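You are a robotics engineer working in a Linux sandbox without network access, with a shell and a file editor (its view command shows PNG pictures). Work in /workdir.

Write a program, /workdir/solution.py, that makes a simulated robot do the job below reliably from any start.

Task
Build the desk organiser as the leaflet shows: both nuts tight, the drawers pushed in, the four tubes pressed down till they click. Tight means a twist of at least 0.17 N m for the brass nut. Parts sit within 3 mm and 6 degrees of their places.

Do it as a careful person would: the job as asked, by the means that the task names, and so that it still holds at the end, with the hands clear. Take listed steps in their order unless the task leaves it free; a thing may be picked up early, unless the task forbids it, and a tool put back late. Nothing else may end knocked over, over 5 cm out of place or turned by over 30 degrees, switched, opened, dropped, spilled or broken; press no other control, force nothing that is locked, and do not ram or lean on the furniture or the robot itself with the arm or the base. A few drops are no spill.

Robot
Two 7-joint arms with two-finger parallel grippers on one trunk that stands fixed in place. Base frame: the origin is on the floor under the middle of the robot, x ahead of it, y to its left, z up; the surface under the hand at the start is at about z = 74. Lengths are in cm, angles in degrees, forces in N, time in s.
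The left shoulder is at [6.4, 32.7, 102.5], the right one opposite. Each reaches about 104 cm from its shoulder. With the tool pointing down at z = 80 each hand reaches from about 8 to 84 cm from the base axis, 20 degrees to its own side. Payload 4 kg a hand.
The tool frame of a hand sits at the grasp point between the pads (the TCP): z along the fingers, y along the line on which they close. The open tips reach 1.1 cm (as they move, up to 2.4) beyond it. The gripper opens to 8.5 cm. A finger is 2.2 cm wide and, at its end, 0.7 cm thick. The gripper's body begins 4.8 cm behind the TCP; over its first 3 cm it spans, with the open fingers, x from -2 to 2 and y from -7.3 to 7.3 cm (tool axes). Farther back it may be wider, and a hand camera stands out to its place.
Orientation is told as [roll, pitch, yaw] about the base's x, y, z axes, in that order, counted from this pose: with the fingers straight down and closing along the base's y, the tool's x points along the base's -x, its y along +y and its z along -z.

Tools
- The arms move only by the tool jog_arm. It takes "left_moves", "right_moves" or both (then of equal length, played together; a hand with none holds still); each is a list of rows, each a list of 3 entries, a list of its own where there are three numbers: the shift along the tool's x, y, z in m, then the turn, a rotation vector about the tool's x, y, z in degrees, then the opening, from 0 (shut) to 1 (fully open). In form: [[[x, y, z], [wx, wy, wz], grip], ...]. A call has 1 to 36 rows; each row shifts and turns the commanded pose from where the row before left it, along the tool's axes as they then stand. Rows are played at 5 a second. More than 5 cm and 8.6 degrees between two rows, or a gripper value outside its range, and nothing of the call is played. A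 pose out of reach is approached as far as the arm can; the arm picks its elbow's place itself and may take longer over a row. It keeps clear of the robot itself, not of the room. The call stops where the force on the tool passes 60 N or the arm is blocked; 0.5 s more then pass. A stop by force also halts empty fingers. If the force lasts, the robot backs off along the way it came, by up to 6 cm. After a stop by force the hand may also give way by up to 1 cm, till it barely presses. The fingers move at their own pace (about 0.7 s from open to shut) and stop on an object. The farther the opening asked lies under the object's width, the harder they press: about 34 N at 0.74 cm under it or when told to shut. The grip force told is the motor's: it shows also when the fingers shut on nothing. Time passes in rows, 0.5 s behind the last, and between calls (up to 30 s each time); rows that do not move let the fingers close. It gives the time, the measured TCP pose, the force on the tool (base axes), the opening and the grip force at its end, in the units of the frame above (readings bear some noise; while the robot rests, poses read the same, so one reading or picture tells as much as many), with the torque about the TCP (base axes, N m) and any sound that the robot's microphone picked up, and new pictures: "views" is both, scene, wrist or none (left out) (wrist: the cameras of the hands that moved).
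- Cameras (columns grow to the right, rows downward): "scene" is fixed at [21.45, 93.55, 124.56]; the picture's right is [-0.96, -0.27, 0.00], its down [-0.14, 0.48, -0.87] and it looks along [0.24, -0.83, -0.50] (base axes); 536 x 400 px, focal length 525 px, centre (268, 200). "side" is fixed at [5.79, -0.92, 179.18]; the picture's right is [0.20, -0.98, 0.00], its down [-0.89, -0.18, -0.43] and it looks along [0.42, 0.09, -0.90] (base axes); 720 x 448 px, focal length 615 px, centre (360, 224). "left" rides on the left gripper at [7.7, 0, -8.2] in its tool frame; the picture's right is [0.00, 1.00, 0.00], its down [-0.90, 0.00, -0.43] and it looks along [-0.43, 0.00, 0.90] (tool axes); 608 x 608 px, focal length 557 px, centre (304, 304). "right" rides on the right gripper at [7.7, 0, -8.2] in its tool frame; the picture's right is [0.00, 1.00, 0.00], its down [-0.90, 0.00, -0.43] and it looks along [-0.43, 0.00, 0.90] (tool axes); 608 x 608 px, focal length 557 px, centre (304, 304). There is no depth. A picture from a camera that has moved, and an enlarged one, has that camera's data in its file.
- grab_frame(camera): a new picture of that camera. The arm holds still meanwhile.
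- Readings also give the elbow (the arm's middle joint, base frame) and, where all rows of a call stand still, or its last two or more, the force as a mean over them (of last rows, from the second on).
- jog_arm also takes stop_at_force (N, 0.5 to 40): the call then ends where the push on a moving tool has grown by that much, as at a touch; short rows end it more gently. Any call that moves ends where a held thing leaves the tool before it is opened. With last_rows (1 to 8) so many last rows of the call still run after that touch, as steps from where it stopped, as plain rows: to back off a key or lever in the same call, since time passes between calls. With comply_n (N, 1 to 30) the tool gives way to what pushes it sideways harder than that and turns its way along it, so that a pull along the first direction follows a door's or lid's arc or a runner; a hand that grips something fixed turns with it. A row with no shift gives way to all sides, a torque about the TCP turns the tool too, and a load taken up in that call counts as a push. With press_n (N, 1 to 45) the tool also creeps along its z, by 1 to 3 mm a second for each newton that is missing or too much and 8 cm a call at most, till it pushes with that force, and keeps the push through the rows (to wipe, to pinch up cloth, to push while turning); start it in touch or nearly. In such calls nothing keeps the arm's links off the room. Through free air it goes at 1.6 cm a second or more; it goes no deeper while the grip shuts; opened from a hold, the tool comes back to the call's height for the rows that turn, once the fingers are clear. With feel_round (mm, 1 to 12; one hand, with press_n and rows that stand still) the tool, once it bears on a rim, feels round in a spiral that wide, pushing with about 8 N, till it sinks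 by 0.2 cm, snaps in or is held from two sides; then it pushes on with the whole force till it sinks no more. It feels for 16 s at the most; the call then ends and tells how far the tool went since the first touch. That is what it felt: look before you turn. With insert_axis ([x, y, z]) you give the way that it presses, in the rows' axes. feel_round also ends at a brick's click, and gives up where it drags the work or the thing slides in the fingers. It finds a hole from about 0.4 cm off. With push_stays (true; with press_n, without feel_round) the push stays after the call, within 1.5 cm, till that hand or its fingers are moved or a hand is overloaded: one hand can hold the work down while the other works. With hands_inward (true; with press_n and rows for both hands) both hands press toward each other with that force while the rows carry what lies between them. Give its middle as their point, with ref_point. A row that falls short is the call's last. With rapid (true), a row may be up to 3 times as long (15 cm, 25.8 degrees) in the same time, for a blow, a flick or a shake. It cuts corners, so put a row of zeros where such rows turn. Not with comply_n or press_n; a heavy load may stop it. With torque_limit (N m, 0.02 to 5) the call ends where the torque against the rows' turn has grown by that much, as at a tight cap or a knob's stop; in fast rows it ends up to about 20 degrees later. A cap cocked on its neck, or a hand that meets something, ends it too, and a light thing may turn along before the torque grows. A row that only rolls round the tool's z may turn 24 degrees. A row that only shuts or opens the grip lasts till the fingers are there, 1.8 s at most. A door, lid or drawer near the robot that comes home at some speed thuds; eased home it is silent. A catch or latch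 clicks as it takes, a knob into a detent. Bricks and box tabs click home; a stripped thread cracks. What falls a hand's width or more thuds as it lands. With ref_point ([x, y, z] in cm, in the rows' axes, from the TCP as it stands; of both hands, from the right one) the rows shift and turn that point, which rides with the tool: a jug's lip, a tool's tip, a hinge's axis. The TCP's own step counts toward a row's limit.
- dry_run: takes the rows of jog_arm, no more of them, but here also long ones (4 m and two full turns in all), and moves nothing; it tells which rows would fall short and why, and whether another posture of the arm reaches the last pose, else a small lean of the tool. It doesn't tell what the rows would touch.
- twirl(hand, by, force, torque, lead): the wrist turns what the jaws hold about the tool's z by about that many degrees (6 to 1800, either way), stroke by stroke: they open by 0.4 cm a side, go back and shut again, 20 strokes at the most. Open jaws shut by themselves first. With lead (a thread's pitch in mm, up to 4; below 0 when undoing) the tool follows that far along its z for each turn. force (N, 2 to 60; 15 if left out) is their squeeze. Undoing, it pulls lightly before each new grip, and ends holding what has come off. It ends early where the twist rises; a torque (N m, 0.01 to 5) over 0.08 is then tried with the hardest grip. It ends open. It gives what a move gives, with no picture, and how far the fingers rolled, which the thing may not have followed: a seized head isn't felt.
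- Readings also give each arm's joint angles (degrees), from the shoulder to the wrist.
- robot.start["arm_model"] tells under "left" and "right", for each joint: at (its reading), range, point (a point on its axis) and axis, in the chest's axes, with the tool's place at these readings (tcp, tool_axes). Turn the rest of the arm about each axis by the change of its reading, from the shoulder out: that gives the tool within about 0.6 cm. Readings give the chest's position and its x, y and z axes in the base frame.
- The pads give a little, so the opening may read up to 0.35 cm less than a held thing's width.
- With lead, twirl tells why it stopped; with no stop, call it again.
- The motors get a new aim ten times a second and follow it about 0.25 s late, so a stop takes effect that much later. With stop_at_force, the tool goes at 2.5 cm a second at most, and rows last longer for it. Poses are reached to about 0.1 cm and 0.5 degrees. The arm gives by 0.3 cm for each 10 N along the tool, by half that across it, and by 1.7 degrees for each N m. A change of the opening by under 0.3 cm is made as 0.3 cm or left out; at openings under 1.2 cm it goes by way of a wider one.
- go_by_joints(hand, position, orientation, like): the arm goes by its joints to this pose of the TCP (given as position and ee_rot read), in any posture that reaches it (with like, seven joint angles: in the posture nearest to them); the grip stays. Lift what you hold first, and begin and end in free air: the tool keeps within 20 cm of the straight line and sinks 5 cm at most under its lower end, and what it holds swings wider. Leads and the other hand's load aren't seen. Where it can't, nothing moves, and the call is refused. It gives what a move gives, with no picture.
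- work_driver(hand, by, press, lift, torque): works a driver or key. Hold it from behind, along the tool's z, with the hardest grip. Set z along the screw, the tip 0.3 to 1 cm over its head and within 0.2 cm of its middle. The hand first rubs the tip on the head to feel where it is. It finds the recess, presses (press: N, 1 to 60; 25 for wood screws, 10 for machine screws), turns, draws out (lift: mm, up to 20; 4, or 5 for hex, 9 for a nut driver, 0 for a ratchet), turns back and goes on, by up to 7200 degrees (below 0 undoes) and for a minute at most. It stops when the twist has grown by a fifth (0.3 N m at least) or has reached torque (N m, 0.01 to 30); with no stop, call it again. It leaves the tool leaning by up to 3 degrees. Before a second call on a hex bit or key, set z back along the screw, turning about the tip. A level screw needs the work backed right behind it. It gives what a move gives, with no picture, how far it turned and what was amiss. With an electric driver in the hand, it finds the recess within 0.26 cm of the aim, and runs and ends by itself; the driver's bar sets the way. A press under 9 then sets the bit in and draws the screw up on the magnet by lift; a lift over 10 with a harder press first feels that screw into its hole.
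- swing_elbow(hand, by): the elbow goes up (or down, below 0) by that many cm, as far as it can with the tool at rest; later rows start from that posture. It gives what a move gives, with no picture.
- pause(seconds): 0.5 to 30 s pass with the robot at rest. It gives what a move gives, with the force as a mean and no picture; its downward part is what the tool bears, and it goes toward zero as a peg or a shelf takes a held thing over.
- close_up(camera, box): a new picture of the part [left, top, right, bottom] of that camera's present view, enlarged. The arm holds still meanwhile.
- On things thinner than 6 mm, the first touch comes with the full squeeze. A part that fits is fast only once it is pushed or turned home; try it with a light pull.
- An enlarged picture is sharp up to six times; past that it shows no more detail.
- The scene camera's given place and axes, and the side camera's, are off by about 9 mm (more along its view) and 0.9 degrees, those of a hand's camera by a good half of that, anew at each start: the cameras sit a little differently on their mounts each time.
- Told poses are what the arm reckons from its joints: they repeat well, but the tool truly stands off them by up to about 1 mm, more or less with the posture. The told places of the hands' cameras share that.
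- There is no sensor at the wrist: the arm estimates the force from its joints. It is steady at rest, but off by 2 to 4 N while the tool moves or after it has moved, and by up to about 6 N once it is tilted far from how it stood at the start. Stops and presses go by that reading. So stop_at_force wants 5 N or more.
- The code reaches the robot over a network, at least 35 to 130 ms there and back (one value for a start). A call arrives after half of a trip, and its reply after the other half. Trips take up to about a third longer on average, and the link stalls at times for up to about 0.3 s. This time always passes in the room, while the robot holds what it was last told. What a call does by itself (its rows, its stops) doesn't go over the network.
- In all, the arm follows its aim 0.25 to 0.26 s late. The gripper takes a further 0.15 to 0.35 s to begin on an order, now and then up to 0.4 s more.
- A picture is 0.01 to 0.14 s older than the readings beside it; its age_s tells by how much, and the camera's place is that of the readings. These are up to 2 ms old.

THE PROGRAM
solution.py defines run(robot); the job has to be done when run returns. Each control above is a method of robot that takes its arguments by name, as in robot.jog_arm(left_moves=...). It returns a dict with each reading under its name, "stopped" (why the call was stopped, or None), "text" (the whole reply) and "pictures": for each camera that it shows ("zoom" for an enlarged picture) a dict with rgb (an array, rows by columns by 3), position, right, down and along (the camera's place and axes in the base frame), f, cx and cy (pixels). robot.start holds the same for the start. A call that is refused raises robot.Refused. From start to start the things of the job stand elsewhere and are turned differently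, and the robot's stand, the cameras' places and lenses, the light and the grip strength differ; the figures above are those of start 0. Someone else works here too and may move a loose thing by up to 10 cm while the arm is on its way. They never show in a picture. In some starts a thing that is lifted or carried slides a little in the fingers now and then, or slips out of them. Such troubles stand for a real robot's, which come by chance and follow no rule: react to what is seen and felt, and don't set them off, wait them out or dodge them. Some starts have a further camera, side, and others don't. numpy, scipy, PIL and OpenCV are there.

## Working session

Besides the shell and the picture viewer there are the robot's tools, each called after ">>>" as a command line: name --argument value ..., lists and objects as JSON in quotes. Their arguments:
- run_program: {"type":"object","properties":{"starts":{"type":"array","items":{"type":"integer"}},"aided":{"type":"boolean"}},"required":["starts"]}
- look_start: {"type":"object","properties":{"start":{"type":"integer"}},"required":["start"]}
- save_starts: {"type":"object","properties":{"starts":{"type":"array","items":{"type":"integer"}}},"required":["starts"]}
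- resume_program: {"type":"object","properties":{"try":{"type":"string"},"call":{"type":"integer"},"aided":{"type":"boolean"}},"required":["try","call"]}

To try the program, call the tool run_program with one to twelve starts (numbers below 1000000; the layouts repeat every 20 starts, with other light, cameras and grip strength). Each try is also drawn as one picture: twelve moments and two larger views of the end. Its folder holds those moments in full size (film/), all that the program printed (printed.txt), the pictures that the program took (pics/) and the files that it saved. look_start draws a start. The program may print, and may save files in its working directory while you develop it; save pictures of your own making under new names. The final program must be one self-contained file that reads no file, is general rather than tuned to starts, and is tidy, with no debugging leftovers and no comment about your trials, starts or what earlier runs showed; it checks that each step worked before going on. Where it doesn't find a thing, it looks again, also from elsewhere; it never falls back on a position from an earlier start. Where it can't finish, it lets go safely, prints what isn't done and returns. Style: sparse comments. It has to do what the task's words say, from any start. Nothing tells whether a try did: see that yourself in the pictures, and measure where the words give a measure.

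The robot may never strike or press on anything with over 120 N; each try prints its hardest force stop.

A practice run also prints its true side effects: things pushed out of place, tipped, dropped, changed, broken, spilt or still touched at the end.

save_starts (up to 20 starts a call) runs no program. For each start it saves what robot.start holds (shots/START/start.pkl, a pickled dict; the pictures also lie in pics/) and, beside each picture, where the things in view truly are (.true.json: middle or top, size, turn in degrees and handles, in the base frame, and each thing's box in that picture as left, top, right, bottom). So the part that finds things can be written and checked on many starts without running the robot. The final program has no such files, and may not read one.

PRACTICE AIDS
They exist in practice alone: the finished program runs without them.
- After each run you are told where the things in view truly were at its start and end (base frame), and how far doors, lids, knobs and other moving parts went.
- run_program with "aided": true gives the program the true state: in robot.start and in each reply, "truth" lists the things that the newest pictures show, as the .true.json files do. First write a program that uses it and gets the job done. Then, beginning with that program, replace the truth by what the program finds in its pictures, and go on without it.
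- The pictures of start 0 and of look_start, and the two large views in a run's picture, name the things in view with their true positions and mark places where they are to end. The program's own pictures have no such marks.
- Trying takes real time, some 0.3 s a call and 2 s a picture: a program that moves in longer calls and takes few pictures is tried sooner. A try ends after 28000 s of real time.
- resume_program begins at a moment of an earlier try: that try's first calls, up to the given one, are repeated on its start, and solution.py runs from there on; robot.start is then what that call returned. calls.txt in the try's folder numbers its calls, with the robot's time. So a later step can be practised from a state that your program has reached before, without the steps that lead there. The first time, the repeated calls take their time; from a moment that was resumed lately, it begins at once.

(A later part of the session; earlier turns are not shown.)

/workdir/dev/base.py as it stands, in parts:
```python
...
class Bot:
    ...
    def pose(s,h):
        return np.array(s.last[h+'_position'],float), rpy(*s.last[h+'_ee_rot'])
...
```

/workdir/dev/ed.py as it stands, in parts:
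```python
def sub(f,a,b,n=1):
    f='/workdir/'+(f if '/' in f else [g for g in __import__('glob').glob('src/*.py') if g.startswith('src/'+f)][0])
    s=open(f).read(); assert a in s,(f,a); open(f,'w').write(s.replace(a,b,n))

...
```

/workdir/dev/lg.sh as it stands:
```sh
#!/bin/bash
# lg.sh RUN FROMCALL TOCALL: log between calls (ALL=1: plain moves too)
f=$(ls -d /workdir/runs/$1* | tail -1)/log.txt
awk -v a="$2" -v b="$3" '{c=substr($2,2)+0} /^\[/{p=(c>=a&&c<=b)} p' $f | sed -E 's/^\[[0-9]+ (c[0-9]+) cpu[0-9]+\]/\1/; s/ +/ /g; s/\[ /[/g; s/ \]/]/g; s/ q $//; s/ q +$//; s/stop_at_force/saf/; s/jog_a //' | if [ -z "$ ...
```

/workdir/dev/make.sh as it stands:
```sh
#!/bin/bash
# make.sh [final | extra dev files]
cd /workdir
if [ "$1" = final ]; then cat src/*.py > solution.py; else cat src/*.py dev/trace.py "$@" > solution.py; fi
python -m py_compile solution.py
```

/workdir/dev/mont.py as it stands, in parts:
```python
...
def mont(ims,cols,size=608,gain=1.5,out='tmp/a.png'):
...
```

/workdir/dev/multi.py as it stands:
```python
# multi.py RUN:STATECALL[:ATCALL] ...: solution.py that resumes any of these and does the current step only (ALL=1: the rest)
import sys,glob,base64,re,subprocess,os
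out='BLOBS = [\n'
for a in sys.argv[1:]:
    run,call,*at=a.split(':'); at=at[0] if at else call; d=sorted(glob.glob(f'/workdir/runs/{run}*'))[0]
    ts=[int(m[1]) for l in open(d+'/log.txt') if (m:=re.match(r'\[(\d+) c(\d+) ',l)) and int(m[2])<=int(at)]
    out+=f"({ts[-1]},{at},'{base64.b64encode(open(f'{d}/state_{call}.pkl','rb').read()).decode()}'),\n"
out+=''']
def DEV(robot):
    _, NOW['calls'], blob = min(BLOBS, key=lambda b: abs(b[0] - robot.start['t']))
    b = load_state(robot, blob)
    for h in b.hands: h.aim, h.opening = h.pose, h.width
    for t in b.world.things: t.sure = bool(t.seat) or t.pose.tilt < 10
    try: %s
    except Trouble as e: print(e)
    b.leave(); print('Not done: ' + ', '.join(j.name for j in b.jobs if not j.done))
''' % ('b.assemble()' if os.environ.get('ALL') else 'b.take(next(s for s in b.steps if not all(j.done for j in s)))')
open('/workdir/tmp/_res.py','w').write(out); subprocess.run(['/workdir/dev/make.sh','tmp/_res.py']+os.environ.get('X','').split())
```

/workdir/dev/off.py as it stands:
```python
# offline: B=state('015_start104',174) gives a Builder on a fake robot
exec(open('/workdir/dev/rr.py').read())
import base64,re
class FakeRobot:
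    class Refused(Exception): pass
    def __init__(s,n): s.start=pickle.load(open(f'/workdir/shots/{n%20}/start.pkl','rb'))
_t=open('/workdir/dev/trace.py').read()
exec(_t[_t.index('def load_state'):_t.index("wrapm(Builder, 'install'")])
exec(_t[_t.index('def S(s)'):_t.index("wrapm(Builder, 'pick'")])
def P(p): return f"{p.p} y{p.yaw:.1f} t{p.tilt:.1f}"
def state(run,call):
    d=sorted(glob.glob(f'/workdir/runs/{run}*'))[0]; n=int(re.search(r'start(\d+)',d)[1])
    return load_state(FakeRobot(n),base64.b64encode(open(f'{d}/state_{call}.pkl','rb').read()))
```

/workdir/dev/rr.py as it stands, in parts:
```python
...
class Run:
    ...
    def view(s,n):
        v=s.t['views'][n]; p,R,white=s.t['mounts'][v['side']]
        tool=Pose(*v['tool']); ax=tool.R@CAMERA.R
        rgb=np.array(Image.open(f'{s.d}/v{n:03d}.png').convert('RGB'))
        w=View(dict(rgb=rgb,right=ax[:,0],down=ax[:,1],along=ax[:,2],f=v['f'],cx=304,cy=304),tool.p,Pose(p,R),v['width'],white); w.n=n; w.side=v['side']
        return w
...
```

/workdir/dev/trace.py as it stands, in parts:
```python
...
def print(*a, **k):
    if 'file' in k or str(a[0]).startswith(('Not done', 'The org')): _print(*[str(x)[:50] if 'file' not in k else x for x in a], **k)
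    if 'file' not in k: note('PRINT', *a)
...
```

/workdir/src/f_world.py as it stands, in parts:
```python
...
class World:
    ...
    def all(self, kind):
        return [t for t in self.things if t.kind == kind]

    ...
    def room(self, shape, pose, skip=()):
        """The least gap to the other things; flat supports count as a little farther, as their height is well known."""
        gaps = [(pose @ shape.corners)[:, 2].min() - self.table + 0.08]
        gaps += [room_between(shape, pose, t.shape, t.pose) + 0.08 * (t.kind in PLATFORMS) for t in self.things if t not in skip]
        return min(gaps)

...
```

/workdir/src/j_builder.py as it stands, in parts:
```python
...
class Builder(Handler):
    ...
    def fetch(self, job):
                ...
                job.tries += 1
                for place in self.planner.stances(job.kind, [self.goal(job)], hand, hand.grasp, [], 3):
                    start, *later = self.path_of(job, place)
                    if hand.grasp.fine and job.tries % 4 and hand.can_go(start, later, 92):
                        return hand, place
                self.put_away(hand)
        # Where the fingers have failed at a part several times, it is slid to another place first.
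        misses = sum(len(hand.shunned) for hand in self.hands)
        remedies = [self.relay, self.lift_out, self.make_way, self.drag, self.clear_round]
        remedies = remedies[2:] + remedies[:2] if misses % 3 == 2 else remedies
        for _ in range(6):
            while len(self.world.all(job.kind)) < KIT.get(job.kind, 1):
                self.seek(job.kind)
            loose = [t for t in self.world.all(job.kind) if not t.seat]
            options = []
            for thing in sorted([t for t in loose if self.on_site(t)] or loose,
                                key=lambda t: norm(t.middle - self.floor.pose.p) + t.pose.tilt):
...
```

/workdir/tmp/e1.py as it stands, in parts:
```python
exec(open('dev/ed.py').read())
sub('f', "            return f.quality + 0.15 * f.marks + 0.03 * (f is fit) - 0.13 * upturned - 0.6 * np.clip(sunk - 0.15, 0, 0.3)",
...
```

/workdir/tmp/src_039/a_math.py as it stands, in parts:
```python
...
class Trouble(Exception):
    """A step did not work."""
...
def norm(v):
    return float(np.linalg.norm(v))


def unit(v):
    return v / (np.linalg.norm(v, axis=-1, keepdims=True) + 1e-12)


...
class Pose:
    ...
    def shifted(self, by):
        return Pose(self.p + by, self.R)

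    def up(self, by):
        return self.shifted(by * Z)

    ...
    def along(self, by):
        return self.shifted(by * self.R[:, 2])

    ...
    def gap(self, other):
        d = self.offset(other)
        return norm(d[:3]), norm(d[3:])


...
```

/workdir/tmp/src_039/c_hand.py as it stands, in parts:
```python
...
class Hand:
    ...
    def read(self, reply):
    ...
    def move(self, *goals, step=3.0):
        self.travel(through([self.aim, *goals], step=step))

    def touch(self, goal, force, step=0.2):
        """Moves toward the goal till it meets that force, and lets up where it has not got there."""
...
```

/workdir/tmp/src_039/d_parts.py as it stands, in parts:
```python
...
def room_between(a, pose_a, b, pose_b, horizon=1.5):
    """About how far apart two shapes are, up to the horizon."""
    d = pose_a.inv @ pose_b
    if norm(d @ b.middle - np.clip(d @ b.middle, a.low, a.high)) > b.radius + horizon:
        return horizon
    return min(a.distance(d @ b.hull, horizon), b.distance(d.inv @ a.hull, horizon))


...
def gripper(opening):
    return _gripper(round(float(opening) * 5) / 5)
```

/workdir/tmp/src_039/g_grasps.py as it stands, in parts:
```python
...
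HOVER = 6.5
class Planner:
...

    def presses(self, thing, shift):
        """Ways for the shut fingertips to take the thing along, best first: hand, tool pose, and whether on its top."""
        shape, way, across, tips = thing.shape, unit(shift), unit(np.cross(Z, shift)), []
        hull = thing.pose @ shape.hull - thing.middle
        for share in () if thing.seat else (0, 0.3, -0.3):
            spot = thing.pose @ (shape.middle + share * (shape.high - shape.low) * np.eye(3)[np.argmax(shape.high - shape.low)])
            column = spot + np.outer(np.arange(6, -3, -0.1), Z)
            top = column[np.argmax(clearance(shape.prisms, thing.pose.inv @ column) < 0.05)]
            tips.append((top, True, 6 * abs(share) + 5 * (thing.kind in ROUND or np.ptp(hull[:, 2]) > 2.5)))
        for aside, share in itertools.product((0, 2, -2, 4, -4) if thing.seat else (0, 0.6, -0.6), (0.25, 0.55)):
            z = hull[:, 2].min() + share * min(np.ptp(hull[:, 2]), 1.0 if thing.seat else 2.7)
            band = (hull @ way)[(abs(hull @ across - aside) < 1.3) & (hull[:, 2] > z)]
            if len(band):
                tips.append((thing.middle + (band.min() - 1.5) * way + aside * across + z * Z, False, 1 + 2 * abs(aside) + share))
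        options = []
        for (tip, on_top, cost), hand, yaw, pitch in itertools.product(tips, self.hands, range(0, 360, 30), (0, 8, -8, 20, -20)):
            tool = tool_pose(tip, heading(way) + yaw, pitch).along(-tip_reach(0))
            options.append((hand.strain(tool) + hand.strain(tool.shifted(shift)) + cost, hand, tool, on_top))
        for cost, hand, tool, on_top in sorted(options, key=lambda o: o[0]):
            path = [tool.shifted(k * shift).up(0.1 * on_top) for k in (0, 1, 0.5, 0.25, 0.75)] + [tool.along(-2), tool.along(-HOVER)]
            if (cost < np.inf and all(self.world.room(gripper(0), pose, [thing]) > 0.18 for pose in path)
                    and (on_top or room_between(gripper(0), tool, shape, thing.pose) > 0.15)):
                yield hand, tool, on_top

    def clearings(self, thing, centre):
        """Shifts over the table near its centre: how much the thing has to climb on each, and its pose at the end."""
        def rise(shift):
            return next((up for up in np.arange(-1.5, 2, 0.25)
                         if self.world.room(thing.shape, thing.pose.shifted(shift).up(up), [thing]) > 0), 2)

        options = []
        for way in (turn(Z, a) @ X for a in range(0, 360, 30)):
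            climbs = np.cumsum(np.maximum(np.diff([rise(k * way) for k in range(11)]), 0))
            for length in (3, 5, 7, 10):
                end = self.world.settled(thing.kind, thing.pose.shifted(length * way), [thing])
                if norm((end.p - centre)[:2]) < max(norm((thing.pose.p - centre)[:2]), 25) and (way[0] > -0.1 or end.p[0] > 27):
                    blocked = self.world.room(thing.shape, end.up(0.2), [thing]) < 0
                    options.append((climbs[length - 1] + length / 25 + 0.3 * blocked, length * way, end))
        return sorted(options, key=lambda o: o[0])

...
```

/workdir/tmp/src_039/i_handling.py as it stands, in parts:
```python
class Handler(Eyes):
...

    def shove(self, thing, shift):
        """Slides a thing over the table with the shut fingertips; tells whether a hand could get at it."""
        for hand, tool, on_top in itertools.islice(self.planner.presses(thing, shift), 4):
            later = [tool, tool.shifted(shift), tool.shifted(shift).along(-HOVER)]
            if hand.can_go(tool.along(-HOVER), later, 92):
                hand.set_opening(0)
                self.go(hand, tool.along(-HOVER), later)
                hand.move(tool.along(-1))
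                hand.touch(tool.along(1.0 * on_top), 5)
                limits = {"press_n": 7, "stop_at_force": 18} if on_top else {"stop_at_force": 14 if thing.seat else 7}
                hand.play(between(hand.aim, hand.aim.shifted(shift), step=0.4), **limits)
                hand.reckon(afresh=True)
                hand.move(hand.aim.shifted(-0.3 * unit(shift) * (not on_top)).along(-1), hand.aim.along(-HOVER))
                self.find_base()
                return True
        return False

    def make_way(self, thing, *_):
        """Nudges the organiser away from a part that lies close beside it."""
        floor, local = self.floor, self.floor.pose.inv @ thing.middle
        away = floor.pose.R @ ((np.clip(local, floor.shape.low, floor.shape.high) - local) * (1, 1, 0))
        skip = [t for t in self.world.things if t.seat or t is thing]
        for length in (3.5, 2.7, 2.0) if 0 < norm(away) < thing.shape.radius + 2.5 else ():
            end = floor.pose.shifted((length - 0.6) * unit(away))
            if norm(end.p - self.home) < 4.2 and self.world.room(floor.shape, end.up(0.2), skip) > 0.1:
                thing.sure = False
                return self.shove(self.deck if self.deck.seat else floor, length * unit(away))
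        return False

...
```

```bash
cd /workdir && python - <<'E'
exec(open('dev/off.py').read())
for run in ('041_start1022','041_start1026'):
    R=Run(run)
    vs=R.t['views']
    print(set(t['name'] for v in vs for t in (v['truth'] or [])))
    for i,v in enumerate(vs):
        for t in v['truth'] or []:
            if 'div' in t['name'].lower() or 'teal' in t['name'].lower() or 'letter' in t['name'].lower():
                if i>len(vs)-45: print(run,i,v['call'],v['side'],t)
E
```

```text
{'tape reel', 'note divider', 'pencil tube', 'organiser floor', 'handled deck', 'side wall', 'forked cheek', 'little drawer', 'brass nut'}
041_start1022 129 709 right {'name': 'note divider', 'centre': [48.5, 1.2, 78.2], 'size': [0.6, 9.6, 8.3], 'yaw': -89.0, 'tilt': 0, 'foot_top_z': [74.0, 82.3]}
041_start1022 130 715 left {'name': 'note divider', 'centre': [48.5, 1.2, 78.2], 'size': [0.6, 9.6, 8.3], 'yaw': -89.0, 'tilt': 0, 'foot_top_z': [74.0, 82.3]}
041_start1022 131 719 left {'name': 'note divider', 'centre': [48.5, 1.2, 78.2], 'size': [0.6, 9.6, 8.3], 'yaw': -89.0, 'tilt': 0, 'foot_top_z': [74.0, 82.3]}
041_start1022 132 724 right {'name': 'note divider', 'centre': [48.5, 1.2, 78.2], 'size': [0.6, 9.6, 8.3], 'yaw': -89.0, 'tilt': 0, 'foot_top_z': [74.0, 82.3]}
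041_start1022 133 727 right {'name': 'note divider', 'centre': [48.5, 1.2, 78.2], 'size': [0.6, 9.6, 8.3], 'yaw': -89.0, 'tilt': 0, 'foot_top_z': [74.0, 82.3]}
041_start1022 134 736 left {'name': 'note divider', 'centre': [48.5, 1.2, 78.2], 'size': [0.6, 9.6, 8.3], 'yaw': -89.0, 'tilt': 0, 'foot_top_z': [74.0, 82.3]}
041_start1022 135 740 left {'name': 'note divider', 'centre': [48.5, 1.2, 78.2], 'size': [0.6, 9.6, 8.3], 'yaw': -89.0, 'tilt': 0, 'foot_top_z': [74.0, 82.3]}
041_start1022 136 745 left {'name': 'note divider', 'centre': [48.5, 1.2, 78.2], 'size': [0.6, 9.6, 8.3], 'yaw': -89.0, 'tilt': 0, 'foot_top_z': [74.0, 82.3]}
041_start1022 137 749 left {'name': 'note divider', 'centre': [48.5, 1.2, 78.2], 'size': [0.6, 9.6, 8.3], 'yaw': -89.0, 'tilt': 0, 'foot_top_z': [74.0, 82.3]}
041_start1022 138 755 right {'name': 'note divider', 'centre': [48.5, 1.2, 78.2], 'size': [0.6, 9.6, 8.3], 'yaw': -89.0, 'tilt': 0, 'foot_top_z': [74.0, 82.3]}
041_start1022 139 759 right {'name': 'note divider', 'centre': [48.5, 1.2, 78.2], 'size': [0.6, 9.6, 8.3], 'yaw': -89.0, 'tilt': 0, 'foot_top_z': [74.0, 82.3]}
041_start1022 140 764 right {'name': 'note divider', 'centre': [48.5, 1.2, 78.2], 'size': [0.6, 9.6, 8.3], 'yaw': -89.0, 'tilt': 0, 'foot_top_z': [74.0, 82.3]}
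041_start1022 141 768 right {'name': 'note divider', 'centre': [48.5, 1.2, 78.2], 'size': [0.6, 9.6, 8.3], 'yaw': -89.0, 'tilt': 0, 'foot_top_z': [74.0, 82.3]}
041_start1022 142 774 left {'name': 'note divider', 'centre': [48.5, 1.2, 78.2], 'size': [0.6, 9.6, 8.3], 'yaw': -89.0, 'tilt': 0, 'foot_top_z': [74.0, 82.3]}
041_start1022 143 778 left {'name': 'note divider', 'centre': [48.5, 1.2, 78.2], 'size': [0.6, 9.6, 8.3], 'yaw': -89.0, 'tilt': 0, 'foot_top_z': [74.0, 82.3]}
041_start1022 144 783 right {'name': 'note divider', 'centre': [48.5, 1.2, 78.2], 'size': [0.6, 9.6, 8.3], 'yaw': -89.0, 'tilt': 0, 'foot_top_z': [74.0, 82.3]}
041_start1022 145 786 right {'name': 'note divider', 'centre': [48.5, 1.2, 78.2], 'size': [0.6, 9.6, 8.3], 'yaw': -89.0, 'tilt': 0, 'foot_top_z': [74.0, 82.3]}
041_start1022 146 795 left {'name': 'note divider', 'centre': [48.5, 1.2, 78.2], 'size': [0.6, 9.6, 8.3], 'yaw': -89.0, 'tilt': 0, 'foot_top_z': [74.0, 82.3]}
041_start1022 147 799 left {'name': 'note divider', 'centre': [48.5, 1.2, 78.2], 'size': [0.6, 9.6, 8.3], 'yaw': -89.0, 'tilt': 0, 'foot_top_z': [74.0, 82.3]}
041_start1022 148 804 left {'name': 'note divider', 'centre': [48.5, 1.2, 78.2], 'size': [0.6, 9.6, 8.3], 'yaw': -89.0, 'tilt': 0, 'foot_top_z': [74.0, 82.3]}
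041_start1022 149 808 left {'name': 'note divider', 'centre': [48.5, 1.2, 78.2], 'size': [0.6, 9.6, 8.3], 'yaw': -89.0, 'tilt': 0, 'foot_top_z': [74.0, 82.3]}
041_start1022 150 814 right {'name': 'note divider', 'centre': [48.5, 1.2, 78.2], 'size': [0.6, 9.6, 8.3], 'yaw': -89.0, 'tilt': 0, 'foot_top_z': [74.0, 82.3]}
041_start1022 151 818 right {'name': 'note divider', 'centre': [48.5, 1.2, 78.2], 'size': [0.6, 9.6, 8.3], 'yaw': -89.0, 'tilt': 0, 'foot_top_z': [74.0, 82.3]}
041_start1022 152 821 right {'name': 'note divider', 'centre': [48.5, 1.2, 78.2], 'size': [0.6, 9.6, 8.3], 'yaw': -89.0, 'tilt': 0, 'foot_top_z': [74.0, 82.3]}
041_start1022 153 824 right {'name': 'note divider', 'centre': [48.5, 1.2, 78.2], 'size': [0.6, 9.6, 8.3], 'yaw': -89.0, 'tilt': 0, 'foot_top_z': [74.0, 82.3]}
041_start1022 154 828 right {'name': 'note divider', 'centre': [48.5, 1.2, 78.2], 'size': [0.6, 9.6, 8.3], 'yaw': -89.0, 'tilt': 0, 'foot_top_z': [74.0, 82.3]}
041_start1022 155 832 right {'name': 'note divider', 'centre': [48.5, 1.2, 78.2], 'size': [0.6, 9.6, 8.3], 'yaw': -89.0, 'tilt': 0, 'foot_top_z': [74.0, 82.3]}
041_start1022 156 835 right {'name': 'note divider', 'centre': [48.5, 1.2, 78.2], 'size': [0.6, 9.6, 8.3], 'yaw': -89.0, 'tilt': 0, 'foot_top_z': [74.0, 82.3]}
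041_start1022 157 841 left {'name': 'note divider', 'centre': [48.5, 1.2, 78.2], 'size': [0.6, 9.6, 8.3], 'yaw': -89.0, 'tilt': 0, 'foot_top_z': [74.0, 82.3]}
041_start1022 158 845 left {'name': 'note divider', 'centre': [48.5, 1.2, 78.2], 'size': [0.6, 9.6, 8.3], 'yaw': -89.0, 'tilt': 0, 'foot_top_z': [74.0, 82.3]}
041_start1022 159 852 right {'name': 'note divider', 'centre': [48.5, 1.2, 78.2], 'size': [0.6, 9.6, 8.3], 'yaw': -89.0, 'tilt': 0, 'foot_top_z': [74.0, 82.3]}
041_start1022 160 856 right {'name': 'note divider', 'centre': [48.5, 1.2, 78.2], 'size': [0.6, 9.6, 8.3], 'yaw': -89.0, 'tilt': 0, 'foot_top_z': [74.0, 82.3]}
041_start1022 161 865 left {'name': 'note divider', 'centre': [48.5, 1.2, 78.2], 'size': [0.6, 9.6, 8.3], 'yaw': -89.0, 'tilt': 0, 'foot_top_z': [74.0, 82.3]}
041_start1022 162 869 left {'name': 'note divider', 'centre': [48.5, 1.2, 78.2], 'size': [0.6, 9.6, 8.3], 'yaw': -89.0, 'tilt': 0, 'foot_top_z': [74.0, 82.3]}
041_start1022 163 874 left {'name': 'note divider', 'centre': [48.5, 1.2, 78.2], 'size': [0.6, 9.6, 8.3], 'yaw': -89.0, 'tilt': 0, 'foot_top_z': [74.0, 82.3]}
041_start1022 164 878 left {'name': 'note divider', 'centre': [48.5, 1.2, 78.2], 'size': [0.6, 9.6, 8.3], 'yaw': -89.0, 'tilt': 0, 'foot_top_z': [74.0, 82.3]}
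041_start1022 165 884 right {'name': 'note divider', 'centre': [48.5, 1.2, 78.2], 'size': [0.6, 9.6, 8.3], 'yaw': -89.0, 'tilt': 0, 'foot_top_z': [74.0, 82.3]}
041_start1022 166 888 right {'name': 'note divider', 'centre': [48.5, 1.2, 78.2], 'size': [0.6, 9.6, 8.3], 'yaw': -89.0, 'tilt': 0, 'foot_top_z': [74.0, 82.3]}
041_start1022 167 892 right {'name': 'note divider', 'centre': [48.5, 1.2, 78.2], 'size': [0.6, 9.6, 8.3], 'yaw': -89.0, 'tilt': 0, 'foot_top_z': [74.0, 82.3]}
041_start1022 168 896 right {'name': 'note divider', 'centre': [48.5, 1.2, 78.2], 'size': [0.6, 9.6, 8.3], 'yaw': -89.0, 'tilt': 0, 'foot_top_z': [74.0, 82.3]}
041_start1022 169 902 left {'name': 'note divider', 'centre': [48.5, 1.2, 78.2], 'size': [0.6, 9.6, 8.3], 'yaw': -89.0, 'tilt': 0, 'foot_top_z': [74.0, 82.3]}
041_start1022 170 906 left {'name': 'note divider', 'centre': [48.5, 1.2, 78.2], 'size': [0.6, 9.6, 8.3], 'yaw': -89.0, 'tilt': 0, 'foot_top_z': [74.0, 82.3]}
041_start1022 171 911 right {'name': 'note divider', 'centre': [48.5, 1.2, 78.2], 'size': [0.6, 9.6, 8.3], 'yaw': -89.0, 'tilt': 0, 'foot_top_z': [74.0, 82.3]}
041_start1022 172 914 right {'name': 'note divider', 'centre': [48.5, 1.2, 78.2], 'size': [0.6, 9.6, 8.3], 'yaw': -89.0, 'tilt': 0, 'foot_top_z': [74.0, 82.3]}
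{'tape reel', 'note divider', 'pencil tube', 'organiser floor', 'handled deck', 'side wall', 'forked cheek', 'little drawer', 'brass nut'}
041_start1026 264 1326 right {'name': 'note divider', 'centre': [34.8, -7.6, 78.1], 'size': [0.6, 9.6, 8.3], 'yaw': -60.0, 'tilt': 180, 'foot_top_z': [74.0, 82.3]}
041_start1026 265 1330 right {'name': 'note divider', 'centre': [34.8, -7.6, 78.1], 'size': [0.6, 9.6, 8.3], 'yaw': -60.0, 'tilt': 180, 'foot_top_z': [74.0, 82.3]}
041_start1026 266 1333 right {'name': 'note divider', 'centre': [34.8, -7.6, 78.1], 'size': [0.6, 9.6, 8.3], 'yaw': -60.0, 'tilt': 180, 'foot_top_z': [74.0, 82.3]}
041_start1026 267 1338 right {'name': 'note divider', 'centre': [34.8, -7.6, 78.1], 'size': [0.6, 9.6, 8.3], 'yaw': -60.0, 'tilt': 180, 'foot_top_z': [74.0, 82.3]}
041_start1026 268 1342 right {'name': 'note divider', 'centre': [34.8, -7.6, 78.1], 'size': [0.6, 9.6, 8.3], 'yaw': -60.0, 'tilt': 180, 'foot_top_z': [74.0, 82.3]}
041_start1026 269 1347 right {'name': 'note divider', 'centre': [34.8, -7.6, 78.1], 'size': [0.6, 9.6, 8.3], 'yaw': -60.0, 'tilt': 180, 'foot_top_z': [74.0, 82.3]}
041_start1026 270 1351 right {'name': 'note divider', 'centre': [34.8, -7.6, 78.1], 'size': [0.6, 9.6, 8.3], 'yaw': -60.0, 'tilt': 180, 'foot_top_z': [74.0, 82.3]}
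041_start1026 271 1355 right {'name': 'note divider', 'centre': [34.8, -7.6, 78.1], 'size': [0.6, 9.6, 8.3], 'yaw': -60.0, 'tilt': 180, 'foot_top_z': [74.0, 82.3]}
041_start1026 272 1359 right {'name': 'note divider', 'centre': [34.8, -7.6, 78.1], 'size': [0.6, 9.6, 8.3], 'yaw': -60.0, 'tilt': 180, 'foot_top_z': [74.0, 82.3]}
041_start1026 273 1362 right {'name': 'note divider', 'centre': [34.8, -7.6, 78.1], 'size': [0.6, 9.6, 8.3], 'yaw': -60.0, 'tilt': 180, 'foot_top_z': [74.0, 82.3]}
041_start1026 274 1369 left {'name': 'note divider', 'centre': [34.8, -7.6, 78.1], 'size': [0.6, 9.6, 8.3], 'yaw': -60.0, 'tilt': 180, 'foot_top_z': [74.0, 82.3]}
041_start1026 275 1373 left {'name': 'note divider', 'centre': [34.8, -7.6, 78.1], 'size': [0.6, 9.6, 8.3], 'yaw': -60.0, 'tilt': 180, 'foot_top_z': [74.0, 82.3]}
041_start1026 276 1380 right {'name': 'note divider', 'centre': [34.8, -7.6, 78.1], 'size': [0.6, 9.6, 8.3], 'yaw': -60.0, 'tilt': 180, 'foot_top_z': [74.0, 82.3]}
041_start1026 277 1383 right {'name': 'note divider', 'centre': [34.8, -7.6, 78.1], 'size': [0.6, 9.6, 8.3], 'yaw': -60.0, 'tilt': 180, 'foot_top_z': [74.0, 82.3]}
041_start1026 278 1388 right {'name': 'note divider', 'centre': [34.8, -7.6, 78.1], 'size': [0.6, 9.6, 8.3], 'yaw': -60.0, 'tilt': 180, 'foot_top_z': [74.0, 82.3]}
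041_start1026 279 1391 right {'name': 'note divider', 'centre': [34.8, -7.6, 78.1], 'size': [0.6, 9.6, 8.3], 'yaw': -60.0, 'tilt': 180, 'foot_top_z': [74.0, 82.3]}
041_start1026 280 1397 left {'name': 'note divider', 'centre': [34.8, -7.6, 78.1], 'size': [0.6, 9.6, 8.3], 'yaw': -60.0, 'tilt': 180, 'foot_top_z': [74.0, 82.3]}
041_start1026 281 1401 left {'name': 'note divider', 'centre': [34.8, -7.6, 78.1], 'size': [0.6, 9.6, 8.3], 'yaw': -60.0, 'tilt': 180, 'foot_top_z': [74.0, 82.3]}
041_start1026 282 1406 right {'name': 'note divider', 'centre': [34.8, -7.6, 78.1], 'size': [0.6, 9.6, 8.3], 'yaw': -60.0, 'tilt': 180, 'foot_top_z': [74.0, 82.3]}
041_start1026 283 1409 right {'name': 'note divider', 'centre': [34.8, -7.6, 78.1], 'size': [0.6, 9.6, 8.3], 'yaw': -60.0, 'tilt': 180, 'foot_top_z': [74.0, 82.3]}
041_start1026 284 1412 right {'name': 'note divider', 'centre': [34.8, -7.6, 78.1], 'size': [0.6, 9.6, 8.3], 'yaw': -60.0, 'tilt': 180, 'foot_top_z': [74.0, 82.3]}
041_start1026 285 1415 right {'name': 'note divider', 'centre': [34.8, -7.6, 78.1], 'size': [0.6, 9.6, 8.3], 'yaw': -60.0, 'tilt': 180, 'foot_top_z': [74.0, 82.3]}
041_start1026 286 1418 right {'name': 'note divider', 'centre': [34.8, -7.6, 78.1], 'size': [0.6, 9.6, 8.3], 'yaw': -60.0, 'tilt': 180, 'foot_top_z': [74.0, 82.3]}
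041_start1026 287 1423 right {'name': 'note divider', 'centre': [34.8, -7.6, 78.1], 'size': [0.6, 9.6, 8.3], 'yaw': -60.0, 'tilt': 180, 'foot_top_z': [74.0, 82.3]}
041_start1026 288 1427 right {'name': 'note divider', 'centre': [34.8, -7.6, 78.1], 'size': [0.6, 9.6, 8.3], 'yaw': -60.0, 'tilt': 180, 'foot_top_z': [74.0, 82.3]}
041_start1026 289 1434 left {'name': 'note divider', 'centre': [34.8, -7.6, 78.1], 'size': [0.6, 9.6, 8.3], 'yaw': -60.0, 'tilt': 180, 'foot_top_z': [74.0, 82.3]}
041_start1026 290 1438 left {'name': 'note divider', 'centre': [34.8, -7.6, 78.1], 'size': [0.6, 9.6, 8.3], 'yaw': -60.0, 'tilt': 180, 'foot_top_z': [74.0, 82.3]}
041_start1026 291 1443 right {'name': 'note divider', 'centre': [34.8, -7.6, 78.1], 'size': [0.6, 9.6, 8.3], 'yaw': -60.0, 'tilt': 180, 'foot_top_z': [74.0, 82.3]}
041_start1026 292 1446 right {'name': 'note divider', 'centre': [34.8, -7.6, 78.1], 'size': [0.6, 9.6, 8.3], 'yaw': -60.0, 'tilt': 180, 'foot_top_z': [74.0, 82.3]}
041_start1026 293 1452 right {'name': 'note divider', 'centre': [34.8, -7.6, 78.1], 'size': [0.6, 9.6, 8.3], 'yaw': -60.0, 'tilt': 180, 'foot_top_z': [74.0, 82.3]}
041_start1026 294 1456 right {'name': 'note divider', 'centre': [34.8, -7.6, 78.1], 'size': [0.6, 9.6, 8.3], 'yaw': -60.0, 'tilt': 180, 'foot_top_z': [74.0, 82.3]}
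041_start1026 295 1462 left {'name': 'note divider', 'centre': [34.8, -7.6, 78.1], 'size': [0.6, 9.6, 8.3], 'yaw': -60.0, 'tilt': 180, 'foot_top_z': [74.0, 82.3]}
041_start1026 296 1466 left {'name': 'note divider', 'centre': [34.8, -7.6, 78.1], 'size': [0.6, 9.6, 8.3], 'yaw': -60.0, 'tilt': 180, 'foot_top_z': [74.0, 82.3]}
041_start1026 297 1472 right {'name': 'note divider', 'centre': [34.8, -7.6, 78.1], 'size': [0.6, 9.6, 8.3], 'yaw': -60.0, 'tilt': 180, 'foot_top_z': [74.0, 82.3]}
041_start1026 298 1476 right {'name': 'note divider', 'centre': [34.8, -7.6, 78.1], 'size': [0.6, 9.6, 8.3], 'yaw': -60.0, 'tilt': 180, 'foot_top_z': [74.0, 82.3]}
041_start1026 299 1479 right {'name': 'note divider', 'centre': [34.8, -7.6, 78.1], 'size': [0.6, 9.6, 8.3], 'yaw': -60.0, 'tilt': 180, 'foot_top_z': [74.0, 82.3]}
041_start1026 300 1484 right {'name': 'note divider', 'centre': [34.8, -7.6, 78.1], 'size': [0.6, 9.6, 8.3], 'yaw': -60.0, 'tilt': 180, 'foot_top_z': [74.0, 82.3]}
041_start1026 301 1488 right {'name': 'note divider', 'centre': [34.8, -7.6, 78.1], 'size': [0.6, 9.6, 8.3], 'yaw': -60.0, 'tilt': 180, 'foot_top_z': [74.0, 82.3]}
041_start1026 302 1493 right {'name': 'note divider', 'centre': [34.8, -7.6, 78.1], 'size': [0.6, 9.6, 8.3], 'yaw': -60.0, 'tilt': 180, 'foot_top_z': [74.0, 82.3]}
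041_start1026 303 1497 right {'name': 'note divider', 'centre': [34.8, -7.6, 78.1], 'size': [0.6, 9.6, 8.3], 'yaw': -60.0, 'tilt': 180, 'foot_top_z': [74.0, 82.3]}
041_start1026 304 1504 left {'name': 'note divider', 'centre': [34.8, -7.6, 78.1], 'size': [0.6, 9.6, 8.3], 'yaw': -60.0, 'tilt': 180, 'foot_top_z': [74.0, 82.3]}
041_start1026 305 1508 left {'name': 'note divider', 'centre': [34.8, -7.6, 78.1], 'size': [0.6, 9.6, 8.3], 'yaw': -60.0, 'tilt': 180, 'foot_top_z': [74.0, 82.3]}
041_start1026 306 1513 right {'name': 'note divider', 'centre': [34.8, -7.6, 78.1], 'size': [0.6, 9.6, 8.3], 'yaw': -60.0, 'tilt': 180, 'foot_top_z': [74.0, 82.3]}
041_start1026 307 1516 right {'name': 'note divider', 'centre': [34.8, -7.6, 78.1], 'size': [0.6, 9.6, 8.3], 'yaw': -60.0, 'tilt': 180, 'foot_top_z': [74.0, 82.3]}
```

```bash
cd /workdir && W=170 dev/lg.sh 041_start1014 252 330 | head -50; python - <<'E'
exec(open('dev/off.py').read())
R=Run('041_start1014')
vs=R.t['views']
ids=[i for i,v in enumerate(vs) if 269<v['call']<310][:6]
mont([(f"{i} c{vs[i]['call']}",R.view(i).rgb) for i in ids],3,400)
E
```

```text
c252 FIT 49 base organiser [48] [59.88 11.35 74.06] y-1.4 t0.0 q0.87 s0.88 c0.98 n420 d[0.03 0.03 -0.03 -0.03 0.02 0.1]
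c252 FIT 50 fit wall [48] [60.14 21.36 75.38] y-1.5 t0.1 q0.95 s0.97 c0.93 n213 d[0.01 0.01 0.03 0.12 -0.09 -0.08]
c252 off left wall [0.01 0.01 0.03] [0.12 -0.09 -0.08]
c252 === JOB deck
c252 PICK deck left tool [45.02 10.95 81.34] yaw -0 tilt 0 pt [0. 0. 5.6] w 0.6 cost 0.00
c257 go_by l 0 [40.03 26.01 107.99] [-0.1 0. -0.1] F [-0.4 -0.1 0.4] w 3.0 0.2 q [-37 11 -58 94 9 81 158] 
c260 FIT 51 refit deck [49] [45.02 10.94 74.06] y-0.0 t0.0 q0.91 s0.92 c0.98 n532 d[-0. -0.01 0.01 -0.02 -0. 0.04]
c262 FIT 52 refit deck [49, 50] [45.03 10.95 74.06] y0.0 t0.0 q0.91 s0.91 c0.98 n973 d[0.01 0.01 -0. -0. 0. 0.01]
c264 ! l 6 {'saf': 8} [45.07 10.93 81.38] [0.1 0. -0.1] F [0.5 0.1 -0.4] w 3.0 0.1
c266 PLACE left tool [59.88 11.36 86.84] yaw -1 tilt 0 pt [0. 0. 5.6] w 0.6 cost 0.00
c268 HARNESS drop deck 7 of 9 [63.95 11.36 92.88]
c269 PRINT deck: the deck slipped out of the fingers
c270 ! pause l 0 {'seconds': 0.5} [63.95 11.35 92.88] [-0.1 -0.1 -1.5] F [-0.6 1. -1.] w 0.0 32.0 q [4 54 -42 54 33 82 144] 
c271 ! pause r 0 {'seconds': 0.5} [25.93 -55.89 106.08] [0. 0.2 178.6] F [-1.2 -1.3 0.2] w 2.41 0.1 q [95 2 150 105 -1 76 53] 
c280 FIT 53 find deck [51, 52] [68.62 11.87 79.41] y176.3 t115.5 q0.92 s0.93 c0.99 n521 
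c291 FIT 54 find deck [53, 54, 55] [68.61 11.89 79.41] y176.2 t115.5 q0.98 s0.98 c0.99 n853 
c291 DRAG lift False [69. 12. 79.] 115
c296 ! l 10 {'saf': 5} [72.43 19.73 86.87] [-0.1 -7.9 0.] F [-0.9 -0.1 -0.2] w 0.0 27.8 q [-1 58 -36 54 34 68 151] ['stopped in row 4 (left hand): FORCE']
c297 ! l 8 {'press_n': 7, 'saf': 18} [75.47 19.69 85.5] [-0.1 -7.8 0.] F [-0.2 -0.3 1.2] w 0.0 28.3
c302 FIT 55 base organiser [56] [59.84 11.27 74.05] y-1.4 t0.0 q0.88 s0.88 c0.99 n1182 d[-0. -0.03 -0.01 0.01 -0. 0.08]
c302 FIT 56 base organiser [56] [59.84 11.27 74.05] y-1.5 t0.0 q0.87 s0.87 c0.99 n1182 d[-0.36 -0. -0.01 0. -0.01 3.42]
c302 FIT 57 base organiser [56] [59.84 11.27 74.05] y-1.4 t0.0 q0.87 s0.88 c0.99 n1182 d[-0. -0. 0. -0. -0. 0.]
c302 DRAG deck [72. 12. 78.] [3. 0.]
c309 FIT 58 find deck [57, 58] [68.6 11.88 79.44] y176.3 t115.5 q0.98 s0.98 c0.99 n545 
c320 FIT 59 find deck [59, 60, 61] [68.59 11.87 79.44] y176.3 t115.5 q0.98 s0.98 c0.99 n854 
c320 DRAG lift False [69. 12. 79.] 115
c325 ! l 3 [72.06 11.08 86.81] [-0.7 -9.5 0.] F [0.2 0.7 1.6] w 0.0 30.1 q ['stopped in row 3 (left hand): the force on the tool passed its limit at 71 N (the readings ar
c325 PRINT deck: the left hand was stopped on its way
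c326 ! pause l 0 {'seconds': 0.5} [72.03 11.08 86.92] [-0.7 -9.6 0.] F [0.4 0.8 1.3] w 0.0 30.2 q [9 58 -30 51 31 68 146] 
c327 ! pause r 0 {'seconds': 0.5} [25.91 -55.91 106.08] [0. 0.2 178.6] F [-2.3 -2.1 -1.7] w 2.41 0.1 q [94 2 149 105 -1 76 53] 
```

View /workdir/tmp/a.png

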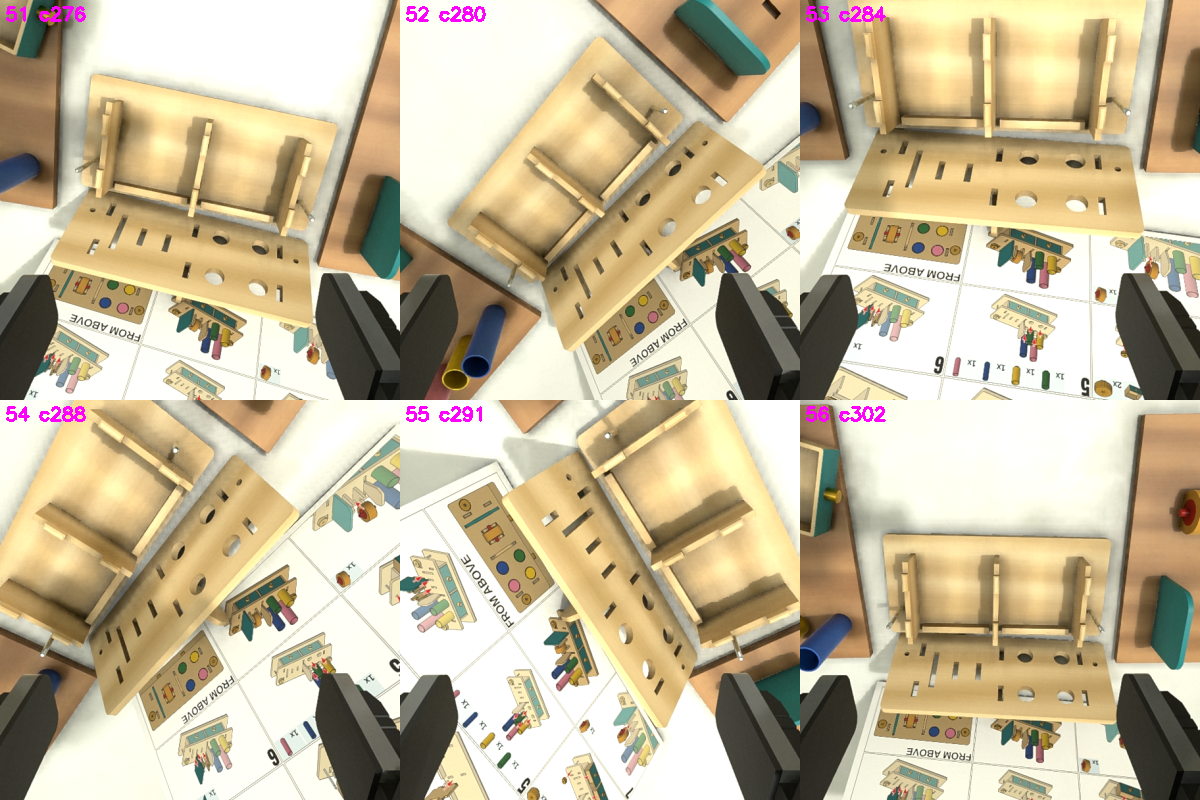

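```bash
cd /workdir && cat dev/ed.py && python - <<'E'
exec(open('dev/ed.py').read())
sub('g','''    def presses(self, thing, shift):
        """Ways for the shut fingertips to take the thing along, best first: hand, tool pose, and whether on its top."""''',
'''    def presses(self, thing, shift, high):
        """Ways for the shut fingertips to take the thing along, best first: hand, tool pose, and whether on its top."""''')
sub('g','for share in () if thing.seat else (0, 0.3, -0.3):','for share in () if thing.seat or high else (0, 0.3, -0.3):')
sub('g','''            z = hull[:, 2].min() + share * min(np.ptp(hull[:, 2]), 1.0 if thing.seat else 2.7)
''','''            low, top = hull[:, 2].min(), hull[:, 2].max()
            z = top - 1 - share if high else low + share * min(top - low, 1.0 if thing.seat else 2.7)
''')
sub('g','''            path = [tool.shifted(k * shift).up(0.1 * on_top) for k in (0, 1, 0.5, 0.25, 0.75)] + [tool.along(-2), tool.along(-HOVER)]
            if (cost < np.inf and all(self.world.room(gripper(0), pose, [thing]) > 0.18 for pose in path)
                    and (on_top or room_between(gripper(0), tool, shape, thing.pose) > 0.15)):
''','''            approach = [tool.along(-back) for back in (0.6 * on_top, 2, 4, HOVER)]
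            path = [tool.shifted(k * shift).up(0.1 * on_top) for k in (0, 1, 0.5, 0.25, 0.75)] + approach
            if (cost < np.inf and all(self.world.room(gripper(0), pose, [thing]) > 0.18 for pose in path)
                    and all(room_between(gripper(0), pose, shape, thing.pose) > 0.15 for pose in approach)):
''')
sub('g','''                if norm((end.p - centre)[:2]) < max(norm((thing.pose.p - centre)[:2]), 25) and (way[0] > -0.1 or end.p[0] > 27):
''','''                if (norm((end.p - centre)[:2]) < max(norm((thing.pose.p - centre)[:2]), 25) and (way[0] > -0.1 or end.p[0] > 27)
                        and all(room_between(thing.shape, end, t.shape, t.pose) > 0 for t in self.world.all("leaflet"))):
''')
sub('i','''    def shove(self, thing, shift):
        """Slides a thing over the table with the shut fingertips; tells whether a hand could get at it."""
        for hand, tool, on_top in itertools.islice(self.planner.presses(thing, shift), 4):''',
'''    def shove(self, thing, shift, high=False):
        """Slides a thing over the table with the shut fingertips, or tips it; tells whether a hand could get at it."""
        for hand, tool, on_top in itertools.islice(self.planner.presses(thing, shift, high), 4):''')
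sub('i','''                hand.move(tool.along(-1))
                hand.touch(tool.along(1.0 * on_top), 5)
''','''                hand.touch(tool.along(-1), 8, 0.5)
                if hand.pose.gap(tool)[0] > 1.5:
                    thing.sure = False
                    raise Trouble(f"the fingers met something on their way to the {thing.kind}")
                hand.touch(tool.along(1.0 * on_top), 5)
''')
sub('i','''    def make_way(self, thing, *_):''','''    def tip_up(self, thing, *_):
        """Tips a deck that lies on its edge back toward upright."""
        if thing.kind != "deck" or thing.pose.tilt < 80:
            return False
        thing.sure = False
        return self.shove(thing, -8 * unit(thing.pose.R[:, 2] * (1, 1, 0)), high=True)

    def make_way(self, thing, *_):''')
sub('j','[self.relay, self.lift_out, self.make_way, self.drag, self.clear_round]','[self.relay, self.lift_out, self.tip_up, self.make_way, self.drag, self.clear_round]')
E
grep -n "presses\|shove" dev/trace.py; python dev/multi.py 041_start1014:252:270 2>&1 | tail -3
```

```text
def sub(f,a,b,n=1):
    f='/workdir/'+(f if '/' in f else [g for g in __import__('glob').glob('src/*.py') if g.startswith('src/'+f)][0])
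    s=open(f).read(); assert a in s,(f,a); open(f,'w').write(s.replace(a,b,n))

def cut(f,a,b,new):
    import glob
    f=[g for g in glob.glob('/workdir/src/*.py') if g.startswith('/workdir/src/'+f)][0]; s=open(f).read(); i=s.index(a); j=s.index(b,i+1) if b else len(s)
    open(f,'w').write(s[:i]+new+s[j:])
119:wrapm(Builder, 'shove', lambda s, r, c, t, sh: r and note(' DRAG', t.kind, np.round(c), np.round(sh[:2])), lambda s, t, sh: t.middle)
```

```bash
cd /workdir && sed -i "s/lambda s, r, c, t, sh: r and note(' DRAG', t.kind, np.round(c), np.round(sh\[:2\])), lambda s, t, sh: t.middle)/lambda s, r, c, t, sh, **k: r and note(' DRAG', t.kind, np.round(c), np.round(sh[:2]), k), lambda s, t, sh, **k: t.middle)/" dev/trace.py && sed -n 119p dev/trace.py && cat dev/multi.py && grep -n "def wrapm" -A12 dev/trace.py && python dev/multi.py 041_start1014:252:270 2>&1 | tail -3
```

```text
wrapm(Builder, 'shove', lambda s, r, c, t, sh, **k: r and note(' DRAG', t.kind, np.round(c), np.round(sh[:2]), k), lambda s, t, sh, **k: t.middle)
# multi.py RUN:STATECALL[:ATCALL] ...: solution.py that resumes any of these and does the current step only (ALL=1: the rest)
import sys,glob,base64,re,subprocess,os
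out='BLOBS = [\n'
for a in sys.argv[1:]:
    run,call,*at=a.split(':'); at=at[0] if at else call; d=sorted(glob.glob(f'/workdir/runs/{run}*'))[0]
    ts=[int(m[1]) for l in open(d+'/log.txt') if (m:=re.match(r'\[(\d+) c(\d+) ',l)) and int(m[2])<=int(at)]
    out+=f"({ts[-1]},{at},'{base64.b64encode(open(f'{d}/state_{call}.pkl','rb').read()).decode()}'),\n"
out+=''']
def DEV(robot):
    _, NOW['calls'], blob = min(BLOBS, key=lambda b: abs(b[0] - robot.start['t']))
    b = load_state(robot, blob)
    for h in b.hands: h.aim, h.opening = h.pose, h.width
    for t in b.world.things: t.sure = bool(t.seat) or t.pose.tilt < 10
    try: %s
    except Trouble as e: print(e)
    b.leave(); print('Not done: ' + ', '.join(j.name for j in b.jobs if not j.done))
''' % ('b.assemble()' if os.environ.get('ALL') else 'b.take(next(s for s in b.steps if not all(j.done for j in s)))')
open('/workdir/tmp/_res.py','w').write(out); subprocess.run(['/workdir/dev/make.sh','tmp/_res.py']+os.environ.get('X','').split())
50:def wrapm(cls, name, after=None, before=None):
51-    if not hasattr(cls, name): return
52-    g = getattr(cls, name)
53-    def f(self, *a, **k):
54-        c = before(self, *a, **k) if before else None
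55-        r = g(self, *a, **k)
56-        if after: after(self, r, c, *a, **k)
57-        return r
58-    setattr(cls, name, f)
59-INFIND = [0]
60-def _b(s, *a, **k): INFIND[0] += 1
61-def _a(s, r, c, kind, *a, **k):
62-    INFIND[0] -= 1
```

>>> resume_program --try "runs/041_start1014" --call 270 --aided true

```text
start 1014: the program ran to its end; ended at 1121 s after 120 calls; force stops 0; side effects: none; picture: runs/042_start1014/film.png
truly, at the start (base frame, cm): organiser floor middle [59.0, 11.3, 77.6], turned -91.0 degrees; handled deck middle [45.0, 11.0, 77.9], turned -90.0 degrees; side wall middle [62.1, 47.3, 77.4], turned -89.0 degrees; side wall middle [62.1, 42.8, 77.4], turned -89.0 degrees; side wall middle [62.2, 38.3, 77.4], turned -89.0 degrees; little drawer middle [46.5, -10.4, 77.2], turned 164.0 degrees; little drawer middle [46.2, -28.1, 77.2], turned -65.0 degrees; forked cheek middle [50.6, 47.2, 77.1], turned -89.0 degrees; forked cheek middle [50.6, 42.7, 77.1], turned -89.0 degrees; tape reel middle [49.7, 33.7, 76.9], turned -89.0 degrees; note divider middle [62.2, 31.8, 78.6], turned -89.0 degrees; brass nut middle [52.9, 39.0, 76.0], turned -29.0 degrees; brass nut middle [43.3, 51.5, 75.2], turned -6.0 degrees; pencil tube middle [64.1, -19.8, 79.4], turned 91.0 degrees; pencil tube middle [63.8, -8.6, 79.4], turned 91.0 degrees; pencil tube middle [64.0, -14.2, 77.9], turned 91.0 degrees
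truly, at the end (base frame, cm): organiser floor middle [59.0, 11.4, 77.6], turned -91.0 degrees; handled deck middle [72.2, 11.7, 77.7], turned -94.0 degrees; side wall middle [60.1, 21.4, 77.4], turned 89.0 degrees; side wall middle [59.8, 11.3, 77.4], turned -91.0 degrees; side wall middle [59.6, 1.4, 77.4], turned -92.0 degrees; little drawer middle [46.5, -10.4, 77.2], turned 164.0 degrees; little drawer middle [46.2, -28.1, 77.2], turned -65.0 degrees; forked cheek middle [50.6, 47.2, 77.1], turned -89.0 degrees; forked cheek middle [50.6, 42.7, 77.1], turned -89.0 degrees; tape reel middle [49.7, 33.7, 76.9], turned -89.0 degrees; note divider middle [62.2, 31.8, 78.6], turned -89.0 degrees; brass nut middle [52.9, 39.0, 76.0], turned -29.0 degrees; brass nut middle [43.3, 51.5, 75.2], turned -6.0 degrees; pencil tube middle [64.1, -19.8, 79.4], turned 91.0 degrees; pencil tube middle [63.8, -8.6, 79.4], turned 91.0 degrees; pencil tube middle [64.0, -14.2, 77.9], turned 91.0 degrees
Not done: deck, left nut, right nut, left drawer,
```

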